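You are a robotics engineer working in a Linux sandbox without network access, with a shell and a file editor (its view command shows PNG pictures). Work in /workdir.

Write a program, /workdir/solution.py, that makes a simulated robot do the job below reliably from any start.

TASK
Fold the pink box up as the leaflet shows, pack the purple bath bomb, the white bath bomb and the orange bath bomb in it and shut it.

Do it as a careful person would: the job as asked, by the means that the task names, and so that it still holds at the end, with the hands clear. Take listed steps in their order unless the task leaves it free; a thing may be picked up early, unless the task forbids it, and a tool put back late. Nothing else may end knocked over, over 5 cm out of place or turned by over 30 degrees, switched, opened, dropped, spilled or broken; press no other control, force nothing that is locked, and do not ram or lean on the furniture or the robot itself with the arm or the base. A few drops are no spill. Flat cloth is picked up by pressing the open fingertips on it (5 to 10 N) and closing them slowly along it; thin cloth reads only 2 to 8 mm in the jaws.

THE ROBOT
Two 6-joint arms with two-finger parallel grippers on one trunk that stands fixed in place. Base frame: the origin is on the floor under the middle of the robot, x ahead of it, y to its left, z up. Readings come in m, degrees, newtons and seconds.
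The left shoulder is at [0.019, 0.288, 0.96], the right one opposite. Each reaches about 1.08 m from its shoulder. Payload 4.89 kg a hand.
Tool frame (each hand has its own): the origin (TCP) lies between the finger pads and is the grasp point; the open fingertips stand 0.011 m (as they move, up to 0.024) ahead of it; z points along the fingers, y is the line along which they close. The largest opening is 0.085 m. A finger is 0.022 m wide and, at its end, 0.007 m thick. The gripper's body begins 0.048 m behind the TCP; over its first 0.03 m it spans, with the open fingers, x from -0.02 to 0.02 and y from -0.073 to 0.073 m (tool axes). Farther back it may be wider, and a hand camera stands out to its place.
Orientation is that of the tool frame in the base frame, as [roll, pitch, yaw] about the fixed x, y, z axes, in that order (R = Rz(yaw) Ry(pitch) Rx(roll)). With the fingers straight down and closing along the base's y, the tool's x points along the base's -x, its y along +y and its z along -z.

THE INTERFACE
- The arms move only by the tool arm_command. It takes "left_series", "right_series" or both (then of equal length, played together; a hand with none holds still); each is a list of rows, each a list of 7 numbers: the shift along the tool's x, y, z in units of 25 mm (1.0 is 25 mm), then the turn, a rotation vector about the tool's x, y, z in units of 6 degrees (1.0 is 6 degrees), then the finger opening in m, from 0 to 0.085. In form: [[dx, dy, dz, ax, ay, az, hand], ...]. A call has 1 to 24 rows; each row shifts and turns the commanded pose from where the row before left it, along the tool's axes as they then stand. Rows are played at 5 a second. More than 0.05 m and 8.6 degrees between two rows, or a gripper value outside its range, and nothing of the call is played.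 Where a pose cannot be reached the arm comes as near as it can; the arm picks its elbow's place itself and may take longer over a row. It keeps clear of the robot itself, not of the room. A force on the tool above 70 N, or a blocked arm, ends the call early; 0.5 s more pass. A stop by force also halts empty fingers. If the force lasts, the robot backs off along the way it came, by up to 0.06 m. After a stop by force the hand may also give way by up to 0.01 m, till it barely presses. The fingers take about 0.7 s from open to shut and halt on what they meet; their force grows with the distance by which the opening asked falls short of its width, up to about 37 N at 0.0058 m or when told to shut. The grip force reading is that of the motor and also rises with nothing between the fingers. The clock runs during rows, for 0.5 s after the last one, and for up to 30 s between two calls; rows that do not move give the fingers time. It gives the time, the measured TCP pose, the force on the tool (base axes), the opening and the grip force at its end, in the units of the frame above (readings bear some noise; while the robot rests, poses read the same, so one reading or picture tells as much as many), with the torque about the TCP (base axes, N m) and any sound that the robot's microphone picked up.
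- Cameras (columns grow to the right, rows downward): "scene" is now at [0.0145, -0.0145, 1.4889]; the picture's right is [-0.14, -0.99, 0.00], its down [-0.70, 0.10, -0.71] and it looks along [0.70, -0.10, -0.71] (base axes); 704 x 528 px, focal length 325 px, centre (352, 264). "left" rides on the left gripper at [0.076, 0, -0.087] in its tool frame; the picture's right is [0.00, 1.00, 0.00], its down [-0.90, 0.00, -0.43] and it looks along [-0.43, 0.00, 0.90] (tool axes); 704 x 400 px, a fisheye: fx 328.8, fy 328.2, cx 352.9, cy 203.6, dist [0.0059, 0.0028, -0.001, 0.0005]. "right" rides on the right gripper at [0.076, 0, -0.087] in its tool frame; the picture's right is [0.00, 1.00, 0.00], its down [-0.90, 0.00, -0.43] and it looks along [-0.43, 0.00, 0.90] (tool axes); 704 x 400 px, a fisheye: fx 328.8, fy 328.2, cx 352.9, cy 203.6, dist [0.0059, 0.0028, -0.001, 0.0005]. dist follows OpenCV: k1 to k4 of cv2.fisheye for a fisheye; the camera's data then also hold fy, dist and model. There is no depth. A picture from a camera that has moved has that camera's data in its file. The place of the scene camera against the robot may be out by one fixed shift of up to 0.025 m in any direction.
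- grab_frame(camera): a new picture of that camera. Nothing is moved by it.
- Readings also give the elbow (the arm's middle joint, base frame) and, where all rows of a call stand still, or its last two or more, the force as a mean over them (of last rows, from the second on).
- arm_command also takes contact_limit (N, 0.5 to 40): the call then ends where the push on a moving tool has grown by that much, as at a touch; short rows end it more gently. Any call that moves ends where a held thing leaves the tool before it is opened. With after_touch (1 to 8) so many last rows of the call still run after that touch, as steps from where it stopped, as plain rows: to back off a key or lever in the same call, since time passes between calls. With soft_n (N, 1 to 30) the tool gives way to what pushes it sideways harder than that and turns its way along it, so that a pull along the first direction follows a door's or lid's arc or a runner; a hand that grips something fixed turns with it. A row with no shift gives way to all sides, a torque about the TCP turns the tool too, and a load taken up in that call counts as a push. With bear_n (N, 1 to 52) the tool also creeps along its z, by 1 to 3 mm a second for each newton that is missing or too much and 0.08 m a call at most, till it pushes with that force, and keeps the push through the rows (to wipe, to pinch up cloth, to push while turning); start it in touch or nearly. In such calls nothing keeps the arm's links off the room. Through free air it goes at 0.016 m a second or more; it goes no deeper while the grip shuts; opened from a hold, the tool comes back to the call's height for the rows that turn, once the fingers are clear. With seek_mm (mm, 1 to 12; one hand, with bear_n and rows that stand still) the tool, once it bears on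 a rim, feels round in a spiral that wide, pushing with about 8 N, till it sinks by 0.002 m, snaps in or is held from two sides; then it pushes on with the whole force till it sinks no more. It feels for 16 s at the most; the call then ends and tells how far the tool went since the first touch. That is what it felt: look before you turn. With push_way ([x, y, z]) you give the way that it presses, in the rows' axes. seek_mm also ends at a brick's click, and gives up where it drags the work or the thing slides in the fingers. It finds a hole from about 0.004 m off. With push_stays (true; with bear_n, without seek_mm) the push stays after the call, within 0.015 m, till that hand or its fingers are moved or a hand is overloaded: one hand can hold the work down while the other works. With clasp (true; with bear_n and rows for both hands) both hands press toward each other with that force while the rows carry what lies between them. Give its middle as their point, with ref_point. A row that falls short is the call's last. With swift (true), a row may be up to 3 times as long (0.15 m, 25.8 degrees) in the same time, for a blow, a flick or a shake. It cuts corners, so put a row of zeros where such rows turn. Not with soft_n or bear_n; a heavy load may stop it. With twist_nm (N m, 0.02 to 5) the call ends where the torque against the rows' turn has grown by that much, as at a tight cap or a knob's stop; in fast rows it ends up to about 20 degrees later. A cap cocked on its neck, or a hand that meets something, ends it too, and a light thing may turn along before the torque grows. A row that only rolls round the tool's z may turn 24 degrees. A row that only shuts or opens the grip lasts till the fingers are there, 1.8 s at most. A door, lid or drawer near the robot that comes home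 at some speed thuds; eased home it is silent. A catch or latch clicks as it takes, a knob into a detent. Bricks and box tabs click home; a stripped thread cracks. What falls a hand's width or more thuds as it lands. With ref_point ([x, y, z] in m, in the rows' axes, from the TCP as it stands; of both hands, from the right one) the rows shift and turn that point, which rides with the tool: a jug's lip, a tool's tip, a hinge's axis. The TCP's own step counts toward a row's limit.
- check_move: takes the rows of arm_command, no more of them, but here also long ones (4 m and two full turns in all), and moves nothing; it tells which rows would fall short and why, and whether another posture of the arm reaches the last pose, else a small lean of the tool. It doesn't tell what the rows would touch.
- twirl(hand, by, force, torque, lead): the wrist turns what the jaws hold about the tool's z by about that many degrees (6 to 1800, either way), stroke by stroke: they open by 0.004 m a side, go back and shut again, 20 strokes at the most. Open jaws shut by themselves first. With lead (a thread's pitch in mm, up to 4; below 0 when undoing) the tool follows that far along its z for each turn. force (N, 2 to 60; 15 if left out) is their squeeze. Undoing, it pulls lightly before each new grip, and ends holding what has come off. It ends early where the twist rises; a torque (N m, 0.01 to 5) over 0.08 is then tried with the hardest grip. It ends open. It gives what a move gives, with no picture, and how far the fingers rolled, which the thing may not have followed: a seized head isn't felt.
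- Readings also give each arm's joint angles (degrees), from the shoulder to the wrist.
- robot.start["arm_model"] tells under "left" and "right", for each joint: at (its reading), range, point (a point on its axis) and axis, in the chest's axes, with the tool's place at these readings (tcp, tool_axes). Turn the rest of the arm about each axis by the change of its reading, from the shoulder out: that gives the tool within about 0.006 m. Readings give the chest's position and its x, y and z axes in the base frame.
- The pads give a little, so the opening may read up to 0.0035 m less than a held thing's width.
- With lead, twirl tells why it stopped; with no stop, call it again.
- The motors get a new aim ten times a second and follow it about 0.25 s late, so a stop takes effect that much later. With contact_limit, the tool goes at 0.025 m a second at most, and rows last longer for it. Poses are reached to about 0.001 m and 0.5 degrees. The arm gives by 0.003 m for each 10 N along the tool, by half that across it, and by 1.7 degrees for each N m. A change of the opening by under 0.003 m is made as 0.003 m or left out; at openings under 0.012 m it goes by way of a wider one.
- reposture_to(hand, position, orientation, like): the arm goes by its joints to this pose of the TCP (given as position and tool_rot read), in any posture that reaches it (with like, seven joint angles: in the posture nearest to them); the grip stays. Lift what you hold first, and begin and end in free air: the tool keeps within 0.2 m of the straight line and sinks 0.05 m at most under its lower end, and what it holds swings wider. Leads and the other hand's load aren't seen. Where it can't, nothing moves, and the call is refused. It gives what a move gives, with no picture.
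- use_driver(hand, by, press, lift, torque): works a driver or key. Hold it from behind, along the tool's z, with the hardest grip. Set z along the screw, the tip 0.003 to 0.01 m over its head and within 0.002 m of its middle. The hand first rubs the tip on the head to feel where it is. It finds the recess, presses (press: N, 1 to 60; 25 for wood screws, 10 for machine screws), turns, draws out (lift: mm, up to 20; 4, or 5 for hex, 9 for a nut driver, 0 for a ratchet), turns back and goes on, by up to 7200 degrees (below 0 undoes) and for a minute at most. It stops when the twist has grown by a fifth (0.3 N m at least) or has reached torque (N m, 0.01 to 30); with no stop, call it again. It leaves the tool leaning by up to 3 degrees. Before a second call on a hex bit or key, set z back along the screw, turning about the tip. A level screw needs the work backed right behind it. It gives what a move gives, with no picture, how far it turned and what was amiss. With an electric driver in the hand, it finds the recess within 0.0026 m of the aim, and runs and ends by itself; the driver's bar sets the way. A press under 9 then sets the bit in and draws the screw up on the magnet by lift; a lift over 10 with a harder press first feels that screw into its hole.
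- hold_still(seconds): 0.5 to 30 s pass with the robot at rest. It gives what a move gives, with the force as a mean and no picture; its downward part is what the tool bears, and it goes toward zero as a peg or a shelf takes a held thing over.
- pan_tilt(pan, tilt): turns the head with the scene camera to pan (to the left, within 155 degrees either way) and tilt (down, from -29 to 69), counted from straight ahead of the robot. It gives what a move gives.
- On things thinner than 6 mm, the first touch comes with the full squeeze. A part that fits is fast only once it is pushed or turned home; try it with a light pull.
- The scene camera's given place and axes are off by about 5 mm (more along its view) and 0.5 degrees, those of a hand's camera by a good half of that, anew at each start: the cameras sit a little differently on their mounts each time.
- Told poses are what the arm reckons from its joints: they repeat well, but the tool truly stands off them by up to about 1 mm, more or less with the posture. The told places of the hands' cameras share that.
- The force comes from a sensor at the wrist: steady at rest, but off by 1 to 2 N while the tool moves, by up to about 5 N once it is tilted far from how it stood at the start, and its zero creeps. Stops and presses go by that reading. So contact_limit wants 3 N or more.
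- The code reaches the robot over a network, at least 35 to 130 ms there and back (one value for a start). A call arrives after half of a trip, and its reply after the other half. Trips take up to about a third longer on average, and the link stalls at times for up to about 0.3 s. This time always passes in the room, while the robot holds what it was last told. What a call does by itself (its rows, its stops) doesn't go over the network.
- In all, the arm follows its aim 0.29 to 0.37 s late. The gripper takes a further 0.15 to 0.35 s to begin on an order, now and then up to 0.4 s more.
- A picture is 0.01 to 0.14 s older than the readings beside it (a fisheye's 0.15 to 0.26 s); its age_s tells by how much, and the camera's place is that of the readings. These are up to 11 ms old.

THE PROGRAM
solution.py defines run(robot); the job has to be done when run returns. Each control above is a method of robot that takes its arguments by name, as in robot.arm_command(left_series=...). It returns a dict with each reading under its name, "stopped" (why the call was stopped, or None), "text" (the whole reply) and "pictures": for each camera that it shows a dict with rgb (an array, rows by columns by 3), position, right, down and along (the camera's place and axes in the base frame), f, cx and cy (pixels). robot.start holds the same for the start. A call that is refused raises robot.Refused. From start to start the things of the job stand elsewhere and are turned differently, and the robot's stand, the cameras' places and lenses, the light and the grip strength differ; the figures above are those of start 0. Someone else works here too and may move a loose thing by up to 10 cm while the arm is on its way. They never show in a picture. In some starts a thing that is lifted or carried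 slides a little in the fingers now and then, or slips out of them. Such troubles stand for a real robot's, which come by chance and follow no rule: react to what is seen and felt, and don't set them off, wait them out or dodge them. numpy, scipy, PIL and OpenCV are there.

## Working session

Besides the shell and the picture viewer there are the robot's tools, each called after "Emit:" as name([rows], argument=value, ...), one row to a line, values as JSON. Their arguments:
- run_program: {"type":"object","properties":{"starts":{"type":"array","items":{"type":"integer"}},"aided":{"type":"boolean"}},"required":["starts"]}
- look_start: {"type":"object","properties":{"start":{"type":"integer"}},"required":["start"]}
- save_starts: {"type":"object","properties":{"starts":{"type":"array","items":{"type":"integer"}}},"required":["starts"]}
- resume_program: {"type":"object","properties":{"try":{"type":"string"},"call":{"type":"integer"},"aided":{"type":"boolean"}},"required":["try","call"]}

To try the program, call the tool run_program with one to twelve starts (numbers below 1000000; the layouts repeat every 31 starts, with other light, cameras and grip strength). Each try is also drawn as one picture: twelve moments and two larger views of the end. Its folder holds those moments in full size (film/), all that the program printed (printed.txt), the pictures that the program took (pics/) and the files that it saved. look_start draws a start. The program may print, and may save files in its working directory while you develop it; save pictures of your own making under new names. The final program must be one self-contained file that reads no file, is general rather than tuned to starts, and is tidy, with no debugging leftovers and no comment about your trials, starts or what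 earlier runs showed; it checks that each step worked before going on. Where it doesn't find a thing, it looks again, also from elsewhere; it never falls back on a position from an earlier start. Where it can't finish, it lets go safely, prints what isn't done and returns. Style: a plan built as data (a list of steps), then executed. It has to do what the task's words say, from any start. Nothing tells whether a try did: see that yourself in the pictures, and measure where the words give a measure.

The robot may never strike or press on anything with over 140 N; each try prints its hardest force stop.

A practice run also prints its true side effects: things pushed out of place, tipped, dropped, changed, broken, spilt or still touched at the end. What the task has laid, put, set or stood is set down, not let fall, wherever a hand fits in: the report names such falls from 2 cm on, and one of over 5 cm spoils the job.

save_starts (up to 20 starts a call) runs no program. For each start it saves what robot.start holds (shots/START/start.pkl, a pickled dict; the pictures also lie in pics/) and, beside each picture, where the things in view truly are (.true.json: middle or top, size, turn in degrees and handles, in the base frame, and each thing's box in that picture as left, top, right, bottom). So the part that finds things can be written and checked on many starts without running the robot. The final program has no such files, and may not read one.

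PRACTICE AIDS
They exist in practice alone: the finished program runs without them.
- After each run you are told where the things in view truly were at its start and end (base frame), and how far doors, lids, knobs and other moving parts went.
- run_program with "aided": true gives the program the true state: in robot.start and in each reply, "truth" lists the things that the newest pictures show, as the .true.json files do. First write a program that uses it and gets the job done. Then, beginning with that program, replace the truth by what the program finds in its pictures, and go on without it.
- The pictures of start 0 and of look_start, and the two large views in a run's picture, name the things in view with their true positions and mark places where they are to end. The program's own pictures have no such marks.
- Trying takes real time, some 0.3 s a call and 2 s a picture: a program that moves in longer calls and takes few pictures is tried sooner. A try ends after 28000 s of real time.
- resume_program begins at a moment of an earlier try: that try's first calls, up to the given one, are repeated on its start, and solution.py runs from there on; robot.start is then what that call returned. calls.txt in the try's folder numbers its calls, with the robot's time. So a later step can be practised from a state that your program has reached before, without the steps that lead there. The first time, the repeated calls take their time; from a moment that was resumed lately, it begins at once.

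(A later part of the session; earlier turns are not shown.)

View /workdir/v/m.png

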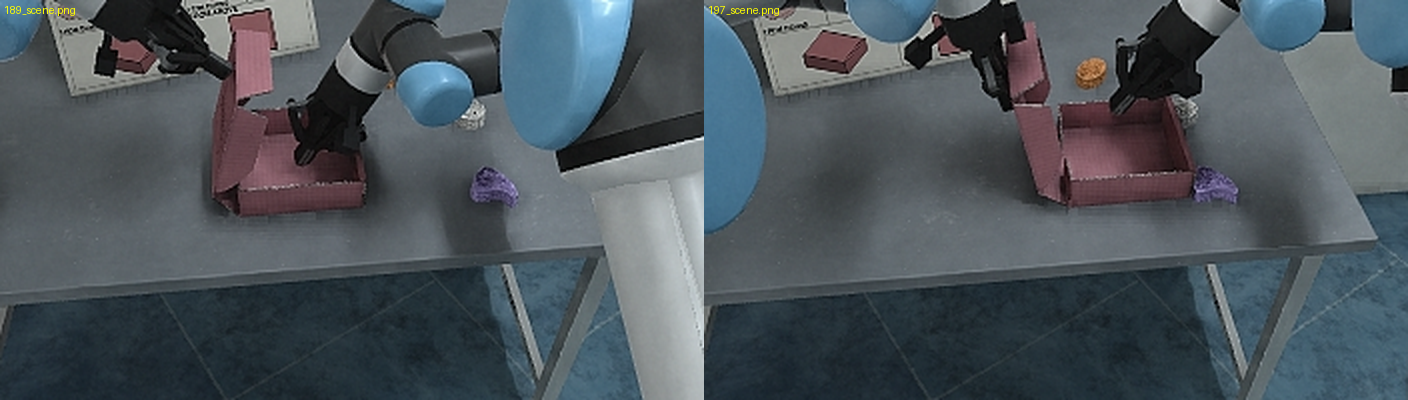

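```bash
cd /workdir; ls; ls dev; cat mk lg; cat dev/base1.py
```

```text
dev
lg
mk
pics
runs
shots
solution.py
start0
v
base0.py
base1.py
cam.py
maps.py
mont.py
run_a.py
steps1.py
steps2.py
#!/bin/bash
# usage: ./mk files... < run
cat "$@" > solution.py; cat >> solution.py
#!/bin/bash
cat $(ls -d runs/* | tail -1)/log.txt | sed "s/'//g; s/\[ */[/g; s/  */ /g; s/: /:/g; s/, / /g; s/ *\]/]/g" | awk '/^ /{printf "%s",$0; next}{printf "\n%s",$0}' | cut -c1-${1:-220}
import numpy as np, cv2, time
from scipy.spatial.transform import Rotation as Rot
np.set_printoptions(precision=4, suppress=True, linewidth=160)
H=('left','right')
def rpy(a): return Rot.from_euler('xyz', a, degrees=True).as_matrix()
def rot(axis, deg):
    axis=np.asarray(axis,float); return Rot.from_rotvec(axis/np.linalg.norm(axis)*np.radians(deg)).as_matrix()
X,Y,Z=np.eye(3)
DOWN=np.diag([-1.,1,-1])
def frame(z, y):
    z=np.asarray(z,float); z=z/np.linalg.norm(z); y=np.asarray(y,float); y=y-z*(y@z); y/=np.linalg.norm(y)
    return np.column_stack([np.cross(y,z),y,z])
def tip(g): return 0.011+np.sqrt(0.0575**2-(0.037-(0.085-g)/2)**2)-0.044
def sind(a): return np.sin(np.radians(a))
def cosd(a): return np.cos(np.radians(a))
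class Bot:
    def __init__(s, robot):
        s.r=robot; s.last=robot.start
        s.p={h:np.array(s.last[h+'_position']) for h in H}
        s.R={h:rpy(s.last[h+'_tool_rot']) for h in H}
        s.g={h:min(0.085,s.last[h+'_finger_gap']) for h in H}
        s.T={}
        s.note(s.last)
    def note(s,r):
        t=r.get('truth')
        if t:
            if isinstance(t,dict): t=t.get('things',t)
            for k in t: s.T[k['name']]=k
            s.seen=[k['name'] for k in t]
    def boxframe(s):
        b=s.T['pink box']; c=np.array(b['centre']); yaw=b['yaw']
        loc={'lid':(0,.1377),'lid flap':(0,.3008),'inner wall':(0,-.1443),'back wall':(0,.0866),'front wall':(0,-.0865),'left side':(-.0815,0),'right side':(.0815,0)}
        A=[(0,0)];B=[c[:2]]
        flat=abs(s.T.get('pink box back wall',{}).get('now',0))<2
        for k,v in loc.items():
            n='pink box '+k
            if n in s.seen and (k in('back wall','front wall','left side','right side') or (flat and k=='lid')): A.append(v);B.append(s.T[n]['pivot'][:2])
        A=np.array(A);B=np.array(B)
        if len(A)>2:
            a=A-A.mean(0);bb=B-B.mean(0)
            yaw=np.degrees(np.arctan2((a[:,0]*bb[:,1]-a[:,1]*bb[:,0]).sum(),(a*bb).sum()))
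        s.BR=rot(Z,yaw); s.Bc=np.array([*(B.mean(0)-s.BR[:2,:2]@A.mean(0)),0.74]); s.yaw=yaw
    def W(s,p): return s.Bc+s.BR@np.asarray(p,float)
    def L(s,p): return s.BR.T@(np.asarray(p,float)-s.Bc)
    def sync(s,h):
        s.p[h]=np.array(s.last[h+'_position']); s.R[h]=rpy(s.last[h+'_tool_rot'])
    def rows(s,h,way,step=0.04,turn=8,ns=None):
        p,R,g=s.p[h],s.R[h],s.g[h]; out=[]
        for k,(p1,R1,g1) in enumerate(way):
            p1=np.asarray(p1,float)
            rv=Rot.from_matrix(R.T@R1).as_rotvec()
            n=max(1,int(np.ceil(max(np.linalg.norm(p1-p)/step,np.degrees(np.linalg.norm(rv))/turn))))
            if ns: n=ns[k]
            d=(p1-p)/n; dR=Rot.from_rotvec(rv/n).as_matrix()
            for i in range(n):
                out.append([*(R.T@d/0.025),*(np.degrees(rv/n)/6),g1]); R=R@dR
            p,R,g=p1,R1,g1
        s.p[h],s.R[h],s.g[h]=p,R,g
        return [[float(v) for v in r] for r in out]
    def pose(s,h,t,R=None,g=None):
        """tip position and orientation in the box frame -> TCP pose"""
        R=s.R[h] if R is None else s.BR@R; g=s.g[h] if g is None else g
        return (s.W(t)-R[:,2]*tip(g),R,g)
    def tipnow(s,h):
        R=rpy(s.last[h+'_tool_rot']); return s.L(np.array(s.last[h+'_position'])+R[:,2]*tip(s.last[h+'_finger_gap']))
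    def play(s,rows,**kw):
        n=max(len(v) for v in rows.values())
        for h in rows: rows[h]=rows[h]+[[0,0,0,0,0,0,rows[h][-1][6]]]*(n-len(rows[h]))
        for i in range(0,n,24):
            s.last=s.r.arm_command(**{h+'_series':rows[h][i:i+24] for h in rows},**kw); s.note(s.last)
            if s.last['stopped']:
                for h in rows: s.sync(h)
                break
        return s.last
    def go(s,h,t,R=None,g=None,step=0.04,tag='',**kw):
        s.play({h:s.rows(h,[s.pose(h,t,R,g)],step)},**kw); s.log(h,tag,t); return s.last
    def path(s,h,way,step=0.04,tag='',**kw):
        s.play({h:s.rows(h,[s.pose(h,*w) for w in way],step)},**kw); s.log(h,tag,way[-1][0]); return s.last
    def log(s,h,tag='',t=None):
        l=s.last
        f=s.BR.T@np.array(l[h+'_contact_force'])
        e='' if t is None else ' err'+str(np.round((s.tipnow(h)-t)*1000,1))
        ex=[x[:200] for x in l['text'].split('\n') if not x.startswith(('time_s','left_','right_','chest','head pan','left joints','right joints','stopped'))]
        if t is not None:
            da=np.degrees(np.linalg.norm(Rot.from_matrix(s.R[h].T@rpy(l[h+'_tool_rot'])).as_rotvec()))
            if da>0.8: ex.append(f'dR{da:.1f}')
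        print(f"{l['time_s']:.0f}s {tag} {h[0]} tip{np.round(s.tipnow(h)*1000,1)}{e} F{np.round(f,1)} g{l[h+'_finger_gap']*1000:.1f}",(l['stopped'] or '')[:70],*ex)
    def ang(s,tag=''):
        ab=lambda n:''.join(w[0] for w in n.split()[2:]) if len(n.split())>3 else n.split()[2]
        b=s.T['pink box']
        print('   ',tag,{ab(n):s.T[n]['now'] for n in sorted(s.seen) if 'now' in s.T[n] and abs(s.T[n]['now'])>0.4},'box',np.round(s.L(b['centre'])*1000),round(b['yaw']-s.yaw,1),b['tilt'])
    def snap(s,cam='scene',tag=''):
        r=s.r.grab_frame(camera=cam); s.note(r); s.ang(tag+' '+cam); return r['pictures'][cam]
_log=open('log.txt','w')
def print(*a):
    _log.write(' '.join(str(x) for x in a)+'\n'); _log.flush()
```

```bash
cd /workdir; cat dev/steps1.py dev/steps2.py; cat dev/run_a.py; tail -60 solution.py
```

```text
T=0.0028
def lean(a,axis=X): return rot(axis,a)
def corners(R,g=0.0):
    return np.array([R@[sx*0.011,sy*(0.007+g/2),0] for sx in(-1,1) for sy in(-1,1)])
def low(R,g=0.0): return corners(R,g)[:,2].min()
def press(b,h,xy,R,g=0.0,force=45,z=T):
    p=np.array([xy[0],xy[1],z-low(R,g)])
    b.go(h,p+[0,0,0.09],R,g)
    b.path(h,[(p+[0,0,0.02],),(p+[0,0,0.004],)])
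    f0=b.BR.T@np.array(b.last[h+'_contact_force'])
    q=p-[0,0,force*0.00042]
    b.go(h,q,step=0.004,tag='press')
    f=b.BR.T@np.array(b.last[h+'_contact_force'])-f0
    q=q+[f[0]*0.0003,f[1]*0.0003,(f[2]-force)*0.00045]
    b.go(h,q,step=0.004,tag='press')
def lift(b,h,dz=0.1):
    t=b.L(b.p[h]+b.R[h][:,2]*tip(b.g[h])); b.path(h,[(t+[0,0,0.02],),(t+[0,0,dz],)],step=0.03)
def flap(b,h,hinge,u,L,R,peak,first=45,shift=0.0,N=22,rho=None):
    hinge=np.array([*hinge,0.0]); u=np.array([*u,0.0]); C=corners(R)
    off=u*(-(C@u).min())+Z*(-C[:,2].min())
    off=off-np.cross(Z,u)*(C[C[:,2]<C[:,2].min()+1e-4].mean(0)@np.cross(Z,u))
    pt=lambda a,z: hinge+u*a+Z*z+off
    b.go(h,pt(L+0.006,0.09),R,0.0)
    b.path(h,[(pt(L+0.006,0.02),),(pt(L+0.006,0.004),)])
    f0=b.BR.T@np.array(b.last[h+'_contact_force'])
    rad=b.p[h]-np.array([0.06,0.42 if h=='left' else -0.42,0]); rad[2]=0; rad=b.BR.T@rad/np.linalg.norm(rad)
    z0=-0.0012-0.00012*N*(u@rad)
    r=L-N*0.0004
    b.path(h,[(pt(L+0.005,min(z0,0)),),(pt(r,z0),)],step=0.003,tag='edge')
    for i in range(3):
        n=(b.BR.T@np.array(b.last[h+'_contact_force'])-f0)@u
        if n>N-2: break
        r-=min(0.006,(N-n)*0.00055)
        b.go(h,pt(r,z0),step=0.003,tag='edge')
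    b.ang()
    c=L-(b.tipnow(h)-off-hinge)@u      # shift of the hinge
    r+=c
    b.path(h,[(pt(r*cosd(a)-c,z0+r*sind(a)),) for a in np.arange(5,first+1,5)],tag='arc'); b.ang()
    b.log('right' if h=='left' else 'left','holder')
    hinge=hinge-u*c*0.5
    if peak is None: return pt
    r=L+0.012
    b.path(h,[(pt(r*cosd(first),r*sind(first)),),(pt(r,r*sind(first)),),(pt(L+0.004,0.003),)],step=0.02); b.ang()
    rho=rho or L-0.013
    side=np.cross(Z,u); side=side*np.sign(side@[0.001,1,0])*shift
    def at(a):
        r=np.interp(a,[0,60],[L-0.006,rho]); k=np.interp(a,[60,100],[0,1])
        return (pt(r*cosd(a)+k*T/2*sind(a),0.001+r*sind(a)-k*T/2*cosd(a))+k*side,)
    b.path(h,[at(a) for a in np.arange(0,143,7.5)],tag='over'); b.ang()
    for a in np.arange(150,peak+1,5): b.path(h,[at(a)],tag=f'over{a}'); b.ang()
    b.path(h,[at(a) for a in np.linspace(peak,90,6)[1:]]+[(pt(0.03,rho+0.004)+side,),(pt(0.04,0.09)+side,)],step=0.02); b.ang()
def ear(b,h,sx,sy,R,gap=0.017):
    def pt(xa,dy,z,g): return (np.array([sx*(xa+g/2),sy*(0.083+dy),z]),R,g)
    g=0.06; z=0.019; r=0.042
    cor=lambda a: pt(0.0815+0.0015*cosd(a)-r*sind(a)+0.011,r*cosd(a)+0.011+0.0015*sind(a),z,g)
    b.go(h,*pt(0.128,0.05,0.10,g))
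    b.go(h,*pt(0.128,0.05,z,g))
    b.path(h,[cor(a) for a in range(-15,91,15)],step=0.008,tag='ear1'); b.ang()
    b.path(h,[pt(0.052,-0.005,z,g),pt(0.054,-0.02,z+0.003,g)],step=0.006,tag='ear2'); b.ang()
    z+=0.003
    b.path(h,[pt(0.054,-0.02,z,k) for k in (0.05,0.04)]+[pt(0.086-k,-0.02,z,k) for k in np.linspace(0.032,gap,4)]+[pt(0.086-gap,-0.02,z,gap)]*3,tag='ear3'); b.ang()
    b.path(h,[pt(0.054,-0.02,z,g)]*3+[pt(0.052,-0.0,z,g),pt(0.055,0.025,z+0.005,g),pt(0.06,0.035,0.10,g)],step=0.015,tag='out'); b.ang()
def front(b,h):
    pt=flap(b,h,(0,-0.0865),(0,-1),0.105,DOWN,None,N=12,first=45)
    b.snap('right')
def roll(b,h):
    def A(y,z,g,l):
        R=lean(l)@DOWN; return (np.array([0,y,z])-R[:,1]*g/2,R,g)
    b.path(h,[A(-0.21,0.09,0.0,0),A(-0.21,0.02,0.0,0)]); b.ang()
    b.path(h,[A(-0.0865-0.007-r*cosd(a),r*sind(a),0.0,0) for a,r in zip(np.arange(5,61,5),np.linspace(0.099,0.09,12))],tag='up'); b.ang()
    b.path(h,[A(-0.0865-0.008-0.09*cosd(a),0.09*sind(a),g,l) for a,g,l in[(66,0.01,5),(72,0.02,10),(78,0.03,15),(84,0.04,20),(90,0.05,25)]],tag='up'); b.ang()
    b.snap('right')
    for k in [(-0.069,0.084,0.05,25),(-0.054,0.069,0.05,25),(-0.045,0.054,0.05,25),(-0.049,0.035,0.043,15),(-0.061,0.020,0.029,5),(-0.070,0.017,0.019,0),(-0.076,0.017,0.013,0),(-0.079,0.017,0.008,0)]:
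        b.path(h,[A(*k)]*2,step=0.005,tag='roll'); b.ang(); print(b.last['right_gripper_force'])
    b.snap('left')
    b.path(h,[A(-0.068,0.017,0.03,0)]*4+[A(-0.068,0.1,0.03,0)]); b.ang()
def refresh(b,cam='scene'):
    b.snap(cam); b.boxframe()
def A(y,z,g,l,x=0.0):
    """pad-side tip corner of the -y finger (B) at (y,z)"""
    R=lean(l)@DOWN; return (np.array([x,y,z])+R[:,1]*g/2,R,g)
def inner1(b,h):
    pt=lambda a,z: np.array([0,-0.1374-a-0.007,z])
    L=0.054
    b.go(h,pt(L+0.006,0.09),DOWN,0.0)
    b.path(h,[(pt(L+0.006,0.02),),(pt(L+0.006,0.004),)])
    b.path(h,[(pt(L+0.005,-0.0012),),(pt(L-0.005,-0.0012),)],step=0.003,tag='edge'); b.ang()
    for a in (5,10,20,30,40,50,60):
        r=np.interp(a,[0,15,60],[L-0.005,L-0.009,L-0.011])
        b.path(h,[(pt(r*cosd(a),-0.0012+r*sind(a)),)],step=0.004,tag=f'arc{a}'); b.ang()
    b.path(h,[(pt(0.07,0.045),)],step=0.01); b.ang()
def roll(b,h):
    def A(y,z,g,l):
        R=lean(l)@DOWN; return (np.array([0,y,z])-R[:,1]*g/2,R,g)
    def O(y,z,g,l): return A(y-0.007*cosd(l),z-0.007*sind(l),g,l)
    b.path(h,[O(-0.205,0.045,0.0,25),O(-0.195,0.0075,0.0,25),O(-0.177,0.008,0.0,25)],step=0.012); b.ang()
    for a,r,g in [(15,.086,0),(30,.083,0),(45,.08,0),(60,.08,0),(75,.08,0.02),(90,.08,0.04),(100,0.08,0.05)]:
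        b.path(h,[O(-0.0865-r*cosd(a),r*sind(a),g,25)],step=0.008,tag=f'up{a}'); b.ang()
    b.snap('right')
    for k in [(-0.064,0.072,0.05,25),(-0.054,0.064,0.05,25),(-0.048,0.054,0.047,25),(-0.049,0.035,0.043,15),(-0.061,0.020,0.029,5),(-0.070,0.017,0.019,0),(-0.076,0.017,0.013,0),(-0.079,0.017,0.008,0)]:
        b.path(h,[A(*k)]*2,step=0.005,tag='roll'); b.ang(); print(b.last['right_gripper_force'])
    b.snap('right')
    b.path(h,[A(-0.068,0.017,0.03,0)]*4+[A(-0.068,0.1,0.03,0)]); b.ang()
def flap2(b,h,hinge,u,L,R,peak,N=15,first=70,fine=False):
    hinge=np.array([*hinge,0.0]); u=np.array([*u,0.0])
    C=corners(R); off=u*(-(C@u).min())+Z*(-C[:,2].min())
    off=off-np.cross(Z,u)*(C[C[:,2]<C[:,2].min()+1e-4].mean(0)@np.cross(Z,u))
    pt=lambda a,z: hinge+u*a+Z*z+off
    b.go(h,pt(L+0.006,0.09),R,0.0); b.sync(h)
    b.path(h,[(pt(L+0.006,0.02),),(pt(L+0.006,0.004),)])
    f0=b.BR.T@np.array(b.last[h+'_contact_force'])
    rad=b.p[h]-np.array([0.06,0.42 if h=='left' else -0.42,0]); rad[2]=0; rad=b.BR.T@rad/np.linalg.norm(rad)
    z0=-0.0012-0.00012*N*max(0,u@rad)
    r=L-N*0.0004
    b.path(h,[(pt(L+0.005,-0.001),),(pt(r,z0),)],step=0.003,tag='edge')
    for i in range(3):
        n=(b.BR.T@np.array(b.last[h+'_contact_force'])-f0)@u
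        if n>N-2: break
        r-=min(0.006,(N-n)*0.00055)
        b.go(h,pt(r,z0),step=0.003,tag='edge')
    way=[(pt((r-np.interp(a,[0,20],[0,0.002]))*cosd(a),z0+(r-np.interp(a,[0,20],[0,0.002]))*sind(a)),) for a in np.arange(5,first+1,5)]
    if fine:
        for w in way: b.path(h,[w],tag='arc'); b.ang()
    else: b.path(h,way,tag='arc'); b.ang()
    if peak is None: return pt
    r=L+0.008
    b.path(h,[(pt(r*cosd(first-10),r*sind(first-10)),),(pt(r,r*sind(first-10)-0.01),),(pt(L+0.006,0.008),)],step=0.02); b.ang()
    rho=L-0.009
    def at(a):
        r=np.interp(a,[0,60],[L-0.008,rho]); k=np.interp(a,[60,100],[0,1])
        return (pt(r*cosd(a)+k*T/2*sind(a),0.001+r*sind(a)-k*T/2*cosd(a)),)
    b.path(h,[at(a) for a in np.arange(15,143,7.5)],tag='over'); b.ang()
    goal=at(peak)[0]; q=goal.copy()
    b.path(h,[at(a) for a in np.arange(147,peak+1,6)]+[(q,)],tag='over'); b.ang()
    for i in range(3):
        e=b.tipnow(h)-goal
        if e[2]<0.001: break
        q=q-np.clip(e,-0.006,0.006); b.go(h,q,tag='over'); b.ang()
    b.last=b.r.hold_still(seconds=10); b.note(b.last); b.log(h,'held'); b.ang()
    b.path(h,[at(a) for a in np.linspace(peak,90,6)[1:]]+[(pt(0.02,rho+0.004),),(pt(0.03,0.09),)],step=0.02); b.ang()
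def ear2(b,h,sx,sy,R,gap=0.02,a0=-45):
    def pt(xa,dy,z,g): return (np.array([sx*(xa+g/2),sy*(0.083+dy),z]),R,g)
    g=0.06; z=0.019; r=0.042
    cor=lambda a: pt(0.0815+0.0015*cosd(a)-r*sind(a)+0.011,r*cosd(a)+0.011+0.0015*sind(a),z,g)
    b.go(h,*pt(0.145,0.035,0.10,g)); b.sync(h)
    b.go(h,*pt(0.145,0.035,z,g))
    b.path(h,[cor(a) for a in range(a0,91,15)],step=0.008,tag='ear1'); b.ang()
    b.path(h,[pt(0.052,0.003,z,0.045)]*3+[pt(0.052,0.003,z,0.034)]*3+[pt(0.052,-0.02,z+0.003,0.034)],step=0.006,tag='ear2'); b.ang()
    z+=0.003
    b.path(h,[pt(0.084-k,-0.02,z,k) for k in np.linspace(0.030,gap,4)]+[pt(0.084-gap,-0.02,z,gap)]*20,tag='ear3'); b.ang()
    b.path(h,[pt(0.084-k,-0.02,z,k) for k in np.linspace(gap,0.034,4)]+[pt(0.050,-0.0,z,0.034),pt(0.050,0.025,z+0.005,0.034),pt(0.055,0.035,0.10,0.034)],step=0.015,tag='out'); b.ang()
def A(y,z,g,l):
    R=lean(l)@DOWN; return (np.array([0,y,z])-R[:,1]*g/2,R,g)
def O(y,z,g,l): return A(y-0.007*cosd(l),z-0.007*sind(l),g,l)
def raise_(b,h):
    b.path(h,[O(-0.205,0.045,0.0,25),O(-0.195,0.0075,0.0,25),O(-0.177,0.008,0.0,25)],step=0.012); b.ang()
    b.path(h,[O(-0.0865-r*cosd(a),r*sind(a),0,25) for a,r in [(15,.086),(30,.083),(45,.083),(60,.084),(75,.085),(90,.085),(100,0.085)]],step=0.008,tag='up'); b.ang()
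    for ph,l in [(135,25),(150,25),(165,25),(180,20),(195,15),(210,10),(225,5),(240,0)]:
        s=0.037; y=-0.083-s*cosd(ph)+0.0014*sind(ph)*-1; z=0.057+s*sind(ph)-0.0014*cosd(ph)
        k=np.interp(ph,[180-l,200],[0,0.014])
        b.path(h,[O(y+k*cosd(l),z+k*sind(l),0,l)],step=0.006,tag=f'ph{ph}'); b.ang()
RX=rot(Z,90)@DOWN
def OX(y,z,l,k=1,g=0.0):
    """k=1: the +y corner of the tip at (y,z); k=-1: the -y corner"""
    return (np.array([0,y-k*0.011*cosd(l),z-k*0.011*sind(l)]),lean(l)@RX,g)
def raise2(b,h):
    b.path(h,[OX(-0.205,0.06,20)]); b.sync(h)
    b.path(h,[OX(-0.195,0.010,20),OX(-0.177,0.010,20)],step=0.012); b.ang()
    b.path(h,[OX(-0.0865-r*cosd(a),r*sind(a),20) for a,r in [(15,.086),(30,.083),(45,.083),(60,.084),(75,.085),(90,.085),(100,0.085)]],step=0.008,tag='up'); b.ang()
    way=[]
    for ph,l,k in [(135,20,1),(150,15,1),(165,10,1),(180,0,0),(195,0,-1),(210,0,-1),(225,0,-1),(240,0,-1)]:
        s=0.037; y=-0.083-s*cosd(ph)+0.0014*sind(ph)*-1; z=0.057+s*sind(ph)-0.0014*cosd(ph)
        way.append(OX(y,z,l,k))
    b.path(h,way,step=0.006,tag=f'ph{ph}'); b.ang()
RXL=rot(Z,-90)@DOWN
def LX(y,z,l,k=1):
    """k=1: the -y corner of the left tip at (y,z)"""
    return (np.array([0,y+k*0.011*cosd(l),z-k*0.011*sind(l)]),lean(-l)@RXL,0.0)
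def lidlift(b,h,top=55):
    O=np.array([0,0.0866,0.0014]); R0=lean(7)@DOWN; p0=np.array([0,0.2985,0.019])
    b.go(h,p0+[0,0,0.08],R0,0.03); b.sync(h)
    b.go(h,p0,R0,0.03)
    b.path(h,[(p0,R0,0.0)]*6,tag='pinch')
    b.path(h,[(O+lean(a)@(p0-O),lean(a)@R0,0.0) for a in np.arange(5,top+1,5)]+[(O+lean(top)@(p0-O),)]*12,tag='lift'); b.ang()
    a=25
    b.path(h,[(O+lean(a)@(p0-O),lean(a)@R0,0.0) for a in np.arange(top,a-1,-5)],tag='down'); b.ang()
    p=O+lean(a)@(p0-O); R=lean(a)@R0
    b.path(h,[(p,R,0.04)]*5+[(p-R[:,2]*0.05,R,0.04)],tag='free'); b.ang()
def lidup(b,h):
    b.path(h,[LX(0.33,0.22,20)]); b.path(h,[LX(0.33,0.06,45)]); b.sync(h)
    b.path(h,[LX(0.0866+r*cosd(a),r*sind(a),45) for a,r in [(15,0.225),(16,0.2),(25,0.195)]+[(a,0.193) for a in range(30,96,5)]],tag='up'); b.ang()
def run(robot):
    b=Bot(robot); b.boxframe(); refresh(b)
    press(b,'right',(0,0.0),lean(40)@DOWN)
    RL=lean(-18)@rot(Z,-90)@DOWN
    flap2(b,'left',(-0.0815,0.02),(-1,0),0.0512,RL,150); b.boxframe()
    flap2(b,'left',(0.0815,0.02),(1,0),0.0512,RL,150); refresh(b)
    RE=rot(Y,-12)@lean(-15)@rot(Z,-90)@DOWN
    ear2(b,'left',1,1,RE); b.boxframe()
    ear2(b,'left',-1,1,lean(-15)@rot(Z,-90)@DOWN); b.snap('left')
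    lift(b,'right'); b.go('right',[0,-0.12,0.12],lean(15)@rot(Z,90)@DOWN,0.06); b.snap('right'); b.boxframe()
    press(b,'left',(0,0.02),lean(-35)@DOWN); b.boxframe()
    RE=lean(15)@rot(Z,90)@DOWN
    ear2(b,'right',1,-1,rot(Y,-12)@RE); b.boxframe()
    ear2(b,'right',-1,-1,RE); b.snap('right'); b.boxframe()
    inner1(b,'right'); b.snap('right')
    b.go(h,*pt(0.145,0.035,0.10,g)); b.sync(h)
    b.go(h,*pt(0.145,0.035,z,g))
    b.path(h,[cor(a) for a in range(a0,91,15)],step=0.008,tag='ear1'); b.ang()
    b.path(h,[pt(0.052,0.003,z,0.045)]*3+[pt(0.052,0.003,z,0.034)]*3+[pt(0.052,-0.02,z+0.003,0.034)],step=0.006,tag='ear2'); b.ang()
    z+=0.003
    b.path(h,[pt(0.084-k,-0.02,z,k) for k in np.linspace(0.030,gap,4)]+[pt(0.084-gap,-0.02,z,gap)]*20,tag='ear3'); b.ang()
    b.path(h,[pt(0.084-k,-0.02,z,k) for k in np.linspace(gap,0.034,4)]+[pt(0.050,-0.0,z,0.034),pt(0.050,0.025,z+0.005,0.034),pt(0.055,0.035,0.10,0.034)],step=0.015,tag='out'); b.ang()
def A(y,z,g,l):
    R=lean(l)@DOWN; return (np.array([0,y,z])-R[:,1]*g/2,R,g)
def O(y,z,g,l): return A(y-0.007*cosd(l),z-0.007*sind(l),g,l)
def raise_(b,h):
    b.path(h,[O(-0.205,0.045,0.0,25),O(-0.195,0.0075,0.0,25),O(-0.177,0.008,0.0,25)],step=0.012); b.ang()
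    b.path(h,[O(-0.0865-r*cosd(a),r*sind(a),0,25) for a,r in [(15,.086),(30,.083),(45,.083),(60,.084),(75,.085),(90,.085),(100,0.085)]],step=0.008,tag='up'); b.ang()
    for ph,l in [(135,25),(150,25),(165,25),(180,20),(195,15),(210,10),(225,5),(240,0)]:
        s=0.037; y=-0.083-s*cosd(ph)+0.0014*sind(ph)*-1; z=0.057+s*sind(ph)-0.0014*cosd(ph)
        k=np.interp(ph,[180-l,200],[0,0.014])
        b.path(h,[O(y+k*cosd(l),z+k*sind(l),0,l)],step=0.006,tag=f'ph{ph}'); b.ang()
RX=rot(Z,90)@DOWN
def OX(y,z,l,k=1,g=0.0):
    """k=1: the +y corner of the tip at (y,z); k=-1: the -y corner"""
    return (np.array([0,y-k*0.011*cosd(l),z-k*0.011*sind(l)]),lean(l)@RX,g)
def raise2(b,h):
    b.path(h,[OX(-0.205,0.06,20)]); b.sync(h)
    b.path(h,[OX(-0.195,0.010,20),OX(-0.177,0.010,20)],step=0.012); b.ang()
    b.path(h,[OX(-0.0865-r*cosd(a),r*sind(a),20) for a,r in [(15,.086),(30,.083),(45,.083),(60,.084),(75,.085),(90,.085),(100,0.085)]],step=0.008,tag='up'); b.ang()
    way=[]
    for ph,l,k in [(135,20,1),(150,15,1),(165,10,1),(180,0,0),(195,0,-1),(210,0,-1),(225,0,-1),(240,0,-1)]:
        s=0.037; y=-0.083-s*cosd(ph)+0.0014*sind(ph)*-1; z=0.057+s*sind(ph)-0.0014*cosd(ph)
        way.append(OX(y,z,l,k))
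    b.path(h,way,step=0.006,tag=f'ph{ph}'); b.ang()
RXL=rot(Z,-90)@DOWN
def LX(y,z,l,k=1):
    """k=1: the -y corner of the left tip at (y,z)"""
    return (np.array([0,y+k*0.011*cosd(l),z-k*0.011*sind(l)]),lean(-l)@RXL,0.0)
def lidlift(b,h,top=55):
    O=np.array([0,0.0866,0.0014]); R0=lean(7)@DOWN; p0=np.array([0,0.2985,0.019])
    b.go(h,p0+[0,0,0.08],R0,0.03); b.sync(h)
    b.go(h,p0,R0,0.03)
    b.path(h,[(p0,R0,0.0)]*6,tag='pinch')
    b.path(h,[(O+lean(a)@(p0-O),lean(a)@R0,0.0) for a in np.arange(5,top+1,5)]+[(O+lean(top)@(p0-O),)]*12,tag='lift'); b.ang()
    a=25
    b.path(h,[(O+lean(a)@(p0-O),lean(a)@R0,0.0) for a in np.arange(top,a-1,-5)],tag='down'); b.ang()
    p=O+lean(a)@(p0-O); R=lean(a)@R0
    b.path(h,[(p,R,0.04)]*5+[(p-R[:,2]*0.05,R,0.04)],tag='free'); b.ang()
def lidup(b,h):
    b.path(h,[LX(0.33,0.22,20)]); b.path(h,[LX(0.33,0.06,45)]); b.sync(h)
    b.path(h,[LX(0.0866+r*cosd(a),r*sind(a),45) for a,r in [(15,0.225),(16,0.2),(25,0.195)]+[(a,0.193) for a in range(30,96,5)]],tag='up'); b.ang()
def run(robot):
    b=Bot(robot); b.boxframe(); h='left'
    b.p['right']=b.p['right']-[0,0,0.0236]
    lift(b,'right',0.13); b.sync('right'); b.go('right',[0,-0.02,0.13],lean(35)@DOWN); b.sync('right')
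    press(b,'right',(0,-0.0),lean(35)@DOWN,force=25)
    lidlift(b,h); lidup(b,h); b.snap()
    for a in range(10,61,10):
        s=0.135
        b.path(h,[LX(0.0866-s*sind(a)+0.0014*cosd(a),0.0525+s*cosd(a)+0.0014*sind(a),np.interp(a,[0,60],[45,15]))],tag=f'lid{a}'); b.ang()
        if a==30:
            b.p['right']=b.p['right']
            b.path('right',[([0,-0.0,0.03],),([0,-0.04,0.075],),([0,-0.16,0.10],)]); b.ang()
    b.snap()
```

View /workdir/start0/pics/000_scene.png

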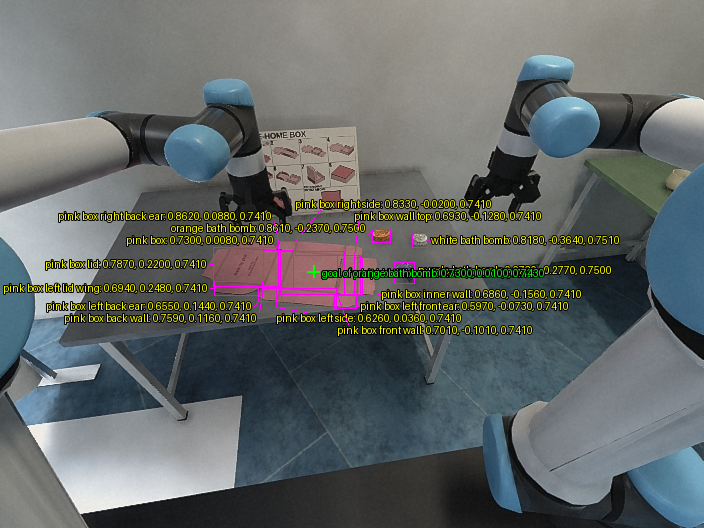

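```bash
cd /workdir; ls runs; ls runs/028*; ls runs/028*/pics; ./lg 200 | tail -50; cat shots/1/pics/*scene*.true.json | head -c 5000
```

```text
003_start0
004_start1
005_start1
006_start1
007_start1
008_start1
009_start1
010_start1
011_start1
012_start1
013_start1
014_start1
015_start1
016_start1
017_start1
018_start1
019_start1
020_start1
021_start1
022_start1
023_start1
024_start1
025_start1
026_start1
027_start1
028_start1
029_start1
calls.txt
film
film.png
log.txt
pics
printed.txt
solution.py
119_left.json
119_left.png
124_left.json
124_left.png
125_scene.json
125_scene.png
169_left.json
169_left.png
170_scene.json
170_scene.png

338s r tip[-1.8 191.6 110.9] err[-2. 1.6 0.6] F[0.1 -1.1 0.3] g0.0 dR1.3
340s r tip[-0.7 -19.8 129.4] err[-0.7 0.2 -0.6] F[0.3 -0.4 -0.2] g0.0 
341s r tip[-0. -0.1 96.8] err[-0. -0.1 0.] F[0.6 -0.2 0.2] g0.0 
342s r tip[1.3 -1.3 22.2] err[1.3 -1.3 11.4] F[-4.4 2. 25.6] g0.0 dR2.5
344s press r tip[2.1 -2.2 17.9] err[2.1 -2.2 21.6] F[-5.9 2.8 46.4] g0.0 dR4.8
345s press r tip[2.2 -2.5 17.4] err[2.7 -2.7 23.] F[-6.7 3.1 49.4] g0.0 dR5.1
346s l tip[-0.4 299.2 99.3] err[-0.4 0.7 0.3] F[0.6 1.3 -0.2] g30.0 
347s l tip[-0.2 298.1 18.7] err[-0.2 -0.4 -0.3] F[1.3 0.6 0.7] g30.0 
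350s pinch l tip[-0.2 298.3 18.6] err[-0.2 -0.2 -0.4] F[0.5 0.9 0.5] g2.8 
357s lift l tip[-0.3 192.8 185.6] err[-0.3 -1. 0.6] F[0.5 3.1 2.9] g3.2  {bw:17.5 fw:89.5 iw:85.1 lbe:88.1 lfe:89.6 llw:96.6 ls:89.9 lid:50.6 lf:29.6 rbe:88.1 rs:89.9 wt:95.3} box [-1. -1. 1.] -0.3 0
361s down l tip[0.3 269.9 107.3] err[0.3 -1.3 0.4] F[1.3 0.8 -0.7] g3.2  {fw:89.5 iw:85.0 lbe:88.1 lfe:89.6 llw:96.5 ls:89.9 lid:17.1 lf:93.1 rbe:88.1 rlw:97.6 rs:89.9 wt:95.3} box [0. -1. 3.] -0.3 1
363s free l tip[0. 243.7 149.5] err[0. -1. 0.2] F[1.7 1.4 0.1] g40.0  {fw:89.5 iw:85.0 lbe:88.1 lfe:89.6 llw:96.5 ls:89.9 lid:17.1 lf:75.0 rbe:88.1 rlw:97.6 rs:89.9 wt:95.3} box [0. -1. 2.] -0.3 0
367s l tip[0.8 339.2 215.4] err[0.8 -1.1 -0.8] F[0.3 -1.5 -0.1] g0.0 
369s l tip[0.1 337.2 51.6] err[0.1 -0.5 -0.6] F[-0.2 -3.7 1.4] g0.0 
373s up l tip[-0.2 77.2 184.6] err[-0.2 -0.4 0.1] F[-0.9 -2.6 2.1] g0.0  {fw:89.5 iw:84.9 lbe:88.1 lfe:89.6 llw:96.5 ls:89.9 lid:54.0 lf:74.9 rbe:88.1 rlw:97.6 rs:89.9 wt:95.3} box [0. -1. 3.] -0.3 1 
375s lid10 l tip[0.2 73.2 179.4] err[0.2 0.2 0.7] F[-0.8 -2. 1.6] g0.0  {fw:89.5 iw:84.9 lbe:88.1 lfe:89.6 ls:89.9 lid:57.0 lf:74.9 rbe:88.1 rlw:97.6 rs:89.9 wt:95.3} box [0. -1. 2.] -0.3 0
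376s lid20 l tip[0.1 50.5 173.6] err[0.1 -0.2 0.] F[-0.3 -2.1 1.4] g0.0  {fw:89.5 iw:84.9 lfe:89.6 llw:96.5 ls:89.9 lid:61.4 lf:74.9 rbe:88.1 rlw:97.6 rs:89.9 wt:95.3} box [0. -1. 2.] -0.3 0
377s lid30 l tip[0.9 33.5 172.5] err[0.9 3.7 7.9] F[-3. 8. 15.3] g0.0  {fw:89.8 iw:84.9 lbe:96.0 lfe:89.6 ls:91.5 lid:63.0 lf:74.9 rbe:96.0 rlw:101.6 rs:91.5 wt:95.3} box [0. -1. 5.] -0.3 2
379s r tip[0.4 -159.9 100.6] err[0.4 0.1 0.6] F[0.1 0.1 0.3] g0.0  {fw:89.5 iw:85.3 lfe:89.6 llw:96.6 ls:91.5 lid:38.0 lf:74.8 rbe:88.1 rlw:97.6 rs:91.5 wt:93.9} box [-0. -156. 2.] -0.3 0
381s lid40 l tip[-0.1 10.5 152.4] err[-0.1 -0.4 0.2] F[-0.3 -2. 0.5] g0.0  {fw:89.5 iw:85.3 lfe:89.6 llw:96.6 ls:91.5 lid:40.0 lf:74.8 rbe:88.0 rlw:97.6 rs:91.5 wt:93.9} box [-2. -163. 2.] -1.3 0
382s lid50 l tip[-0.1 -6.2 137.2] err[-0.1 -0.6 0.6] F[0.6 -0.7 -0.3] g0.0  {fw:89.5 iw:85.3 lfe:89.6 llw:96.5 ls:91.5 lid:41.5 lf:74.8 rbe:88.0 rlw:97.6 rs:91.5 wt:93.9} box [-3. -170. 1.] -1.3 0
383s lid60 l tip[0.2 -19.2 118.3] err[0.2 -0.2 -0.1] F[-0.1 -0.4 0.6] g0.0  {fw:89.5 iw:85.3 lbe:88.0 llw:96.5 ls:91.5 lid:42.8 lf:74.8 rbe:88.0 rlw:97.6 rs:91.5 wt:93.9} box [-3. -176. 2.] -1.3 0 sce
{"time_s": 0.0, "things": [{"name": "pink box", "centre": [0.752, -0.011, 0.741], "size": [0.163, 0.173, 0.003], "yaw": 1.0, "tilt": 0, "foot_top_z": [0.74, 0.743], "box": [294, 228, 357, 273]}, {"name": "purple bath bomb", "centre": [0.678, -0.289, 0.75], "size": [0.054, 0.066, 0.021], "yaw": 148.0, "tilt": 0, "foot_top_z": [0.74, 0.761], "box": [411, 247, 435, 268]}, {"name": "pink box inside", "top": [0.752, -0.009, 0.743], "size": [0.136, 0.136], "yaw": 1.0}, {"name": "white bath bomb", "centre": [0.838, -0.285, 0.751], "size": [0.049, 0.049, 0.022], "yaw": -41.0, "tilt": 0, "foot_top_z": [0.74, 0.762], "box": [402, 214, 419,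 229]}, {"name": "orange bath bomb", "centre": [0.955, -0.172, 0.75], "size": [0.063, 0.043, 0.021], "yaw": 141.0, "tilt": 0, "foot_top_z": [0.74, 0.761], "box": [362, 193, 377, 209]}, {"name": "pink box left back ear", "centre": [0.643, 0.099, 0.741], "handles": [[0.653, 0.121, 0.741]], "moves": "turns", "axis": [1.0, 0.02, 0.0], "pivot": [0.643, 0.071, 0.741], "now": 0.0, "shut_open": [90.0, 0.0], "box": [274, 273, 296, 287]}, {"name": "pink box left side", "centre": [0.645, -0.013, 0.741], "moves": "turns", "axis": [-0.02, 1.0, 0.0], "pivot": [0.671, -0.012, 0.741], "now": -0.0, "shut_open": [90.0, 0.0], "box": [296, 267, 359, 287]}, {"name": "pink box left lid wing", "centre": [0.652, 0.21, 0.741], "handles": [[0.636, 0.222, 0.741]], "moves": "turns", "axis": [-0.02, 1.0, 0.0], "pivot": [0.672, 0.207, 0.741], "now": 0.0, "shut_open": [90.0, 0.0], "box": [218, 273, 274, 290]}, {"name": "pink box back wall", "centre": [0.75, 0.101, 0.741], "moves": "turns", "axis": [1.0, 0.02, 0.0], "pivot": [0.751, 0.076, 0.741], "now": -0.0, "shut_open": [90.0, 0.0], "box": [276, 232, 295, 274]}, {"name": "pink box lid", "centre": [0.749, 0.208, 0.741], "moves": "turns", "axis": [1.0, 0.02, 0.0], "pivot": [0.75, 0.127, 0.741], "now": 0.0, "shut_open": [90.0, 0.0], "box": [215, 235, 277, 278]}, {"name": "pink box left front ear", "centre": [0.647, -0.125, 0.741], "handles": [[0.657, -0.148, 0.741]], "moves": "turns", "axis": [-1.0, -0.02, 0.0], "pivot": [0.646, -0.096, 0.741], "now": -0.0, "shut_open": [90.0, 0.0], "box": [356, 265, 380, 280]}, {"name": "pink box inner wall", "centre": [0.755, -0.181, 0.741], "handles": [[0.755, -0.198, 0.741]], "moves": "turns", "axis": [-1.0, -0.02, 0.0], "pivot": [0.754, -0.155, 0.741], "now": -0.0, "shut_open": [90.0, 0.0], "box": [369, 226, 395,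 264]}, {"name": "pink box lid flap", "centre": [0.747, 0.311, 0.741], "handles": [[0.747, 0.325, 0.741]], "moves": "turns", "axis": [1.0, 0.02, 0.0], "pivot": [0.747, 0.29, 0.741], "now": 0.0, "shut_open": [90.0, 0.0], "box": [200, 240, 222, 277]}, {"name": "pink box wall top", "centre": [0.754, -0.152, 0.741], "moves": "turns", "axis": [-1.0, -0.02, 0.0], "pivot": [0.754, -0.149, 0.741], "now": -0.0, "shut_open": [90.0, 0.0], "box": [367, 227, 378, 265]}, {"name": "pink box front wall", "centre": [0.754, -0.123, 0.741], "moves": "turns", "axis": [-1.0, -0.02, 0.0], "pivot": [0.753, -0.098, 0.741], "now": -0.0, "shut_open": [90.0, 0.0], "box": [351, 226, 376, 267]}, {"name": "pink box right back ear", "centre": [0.857, 0.102, 0.741], "handles": [[0.853, 0.124, 0.741]], "moves": "turns", "axis": [1.0, 0.02, 0.0], "pivot": [0.859, 0.074, 0.741], "now": 0.0, "shut_open": [90.0, 0.0], "box": [276, 222, 296, 234]}]}
```

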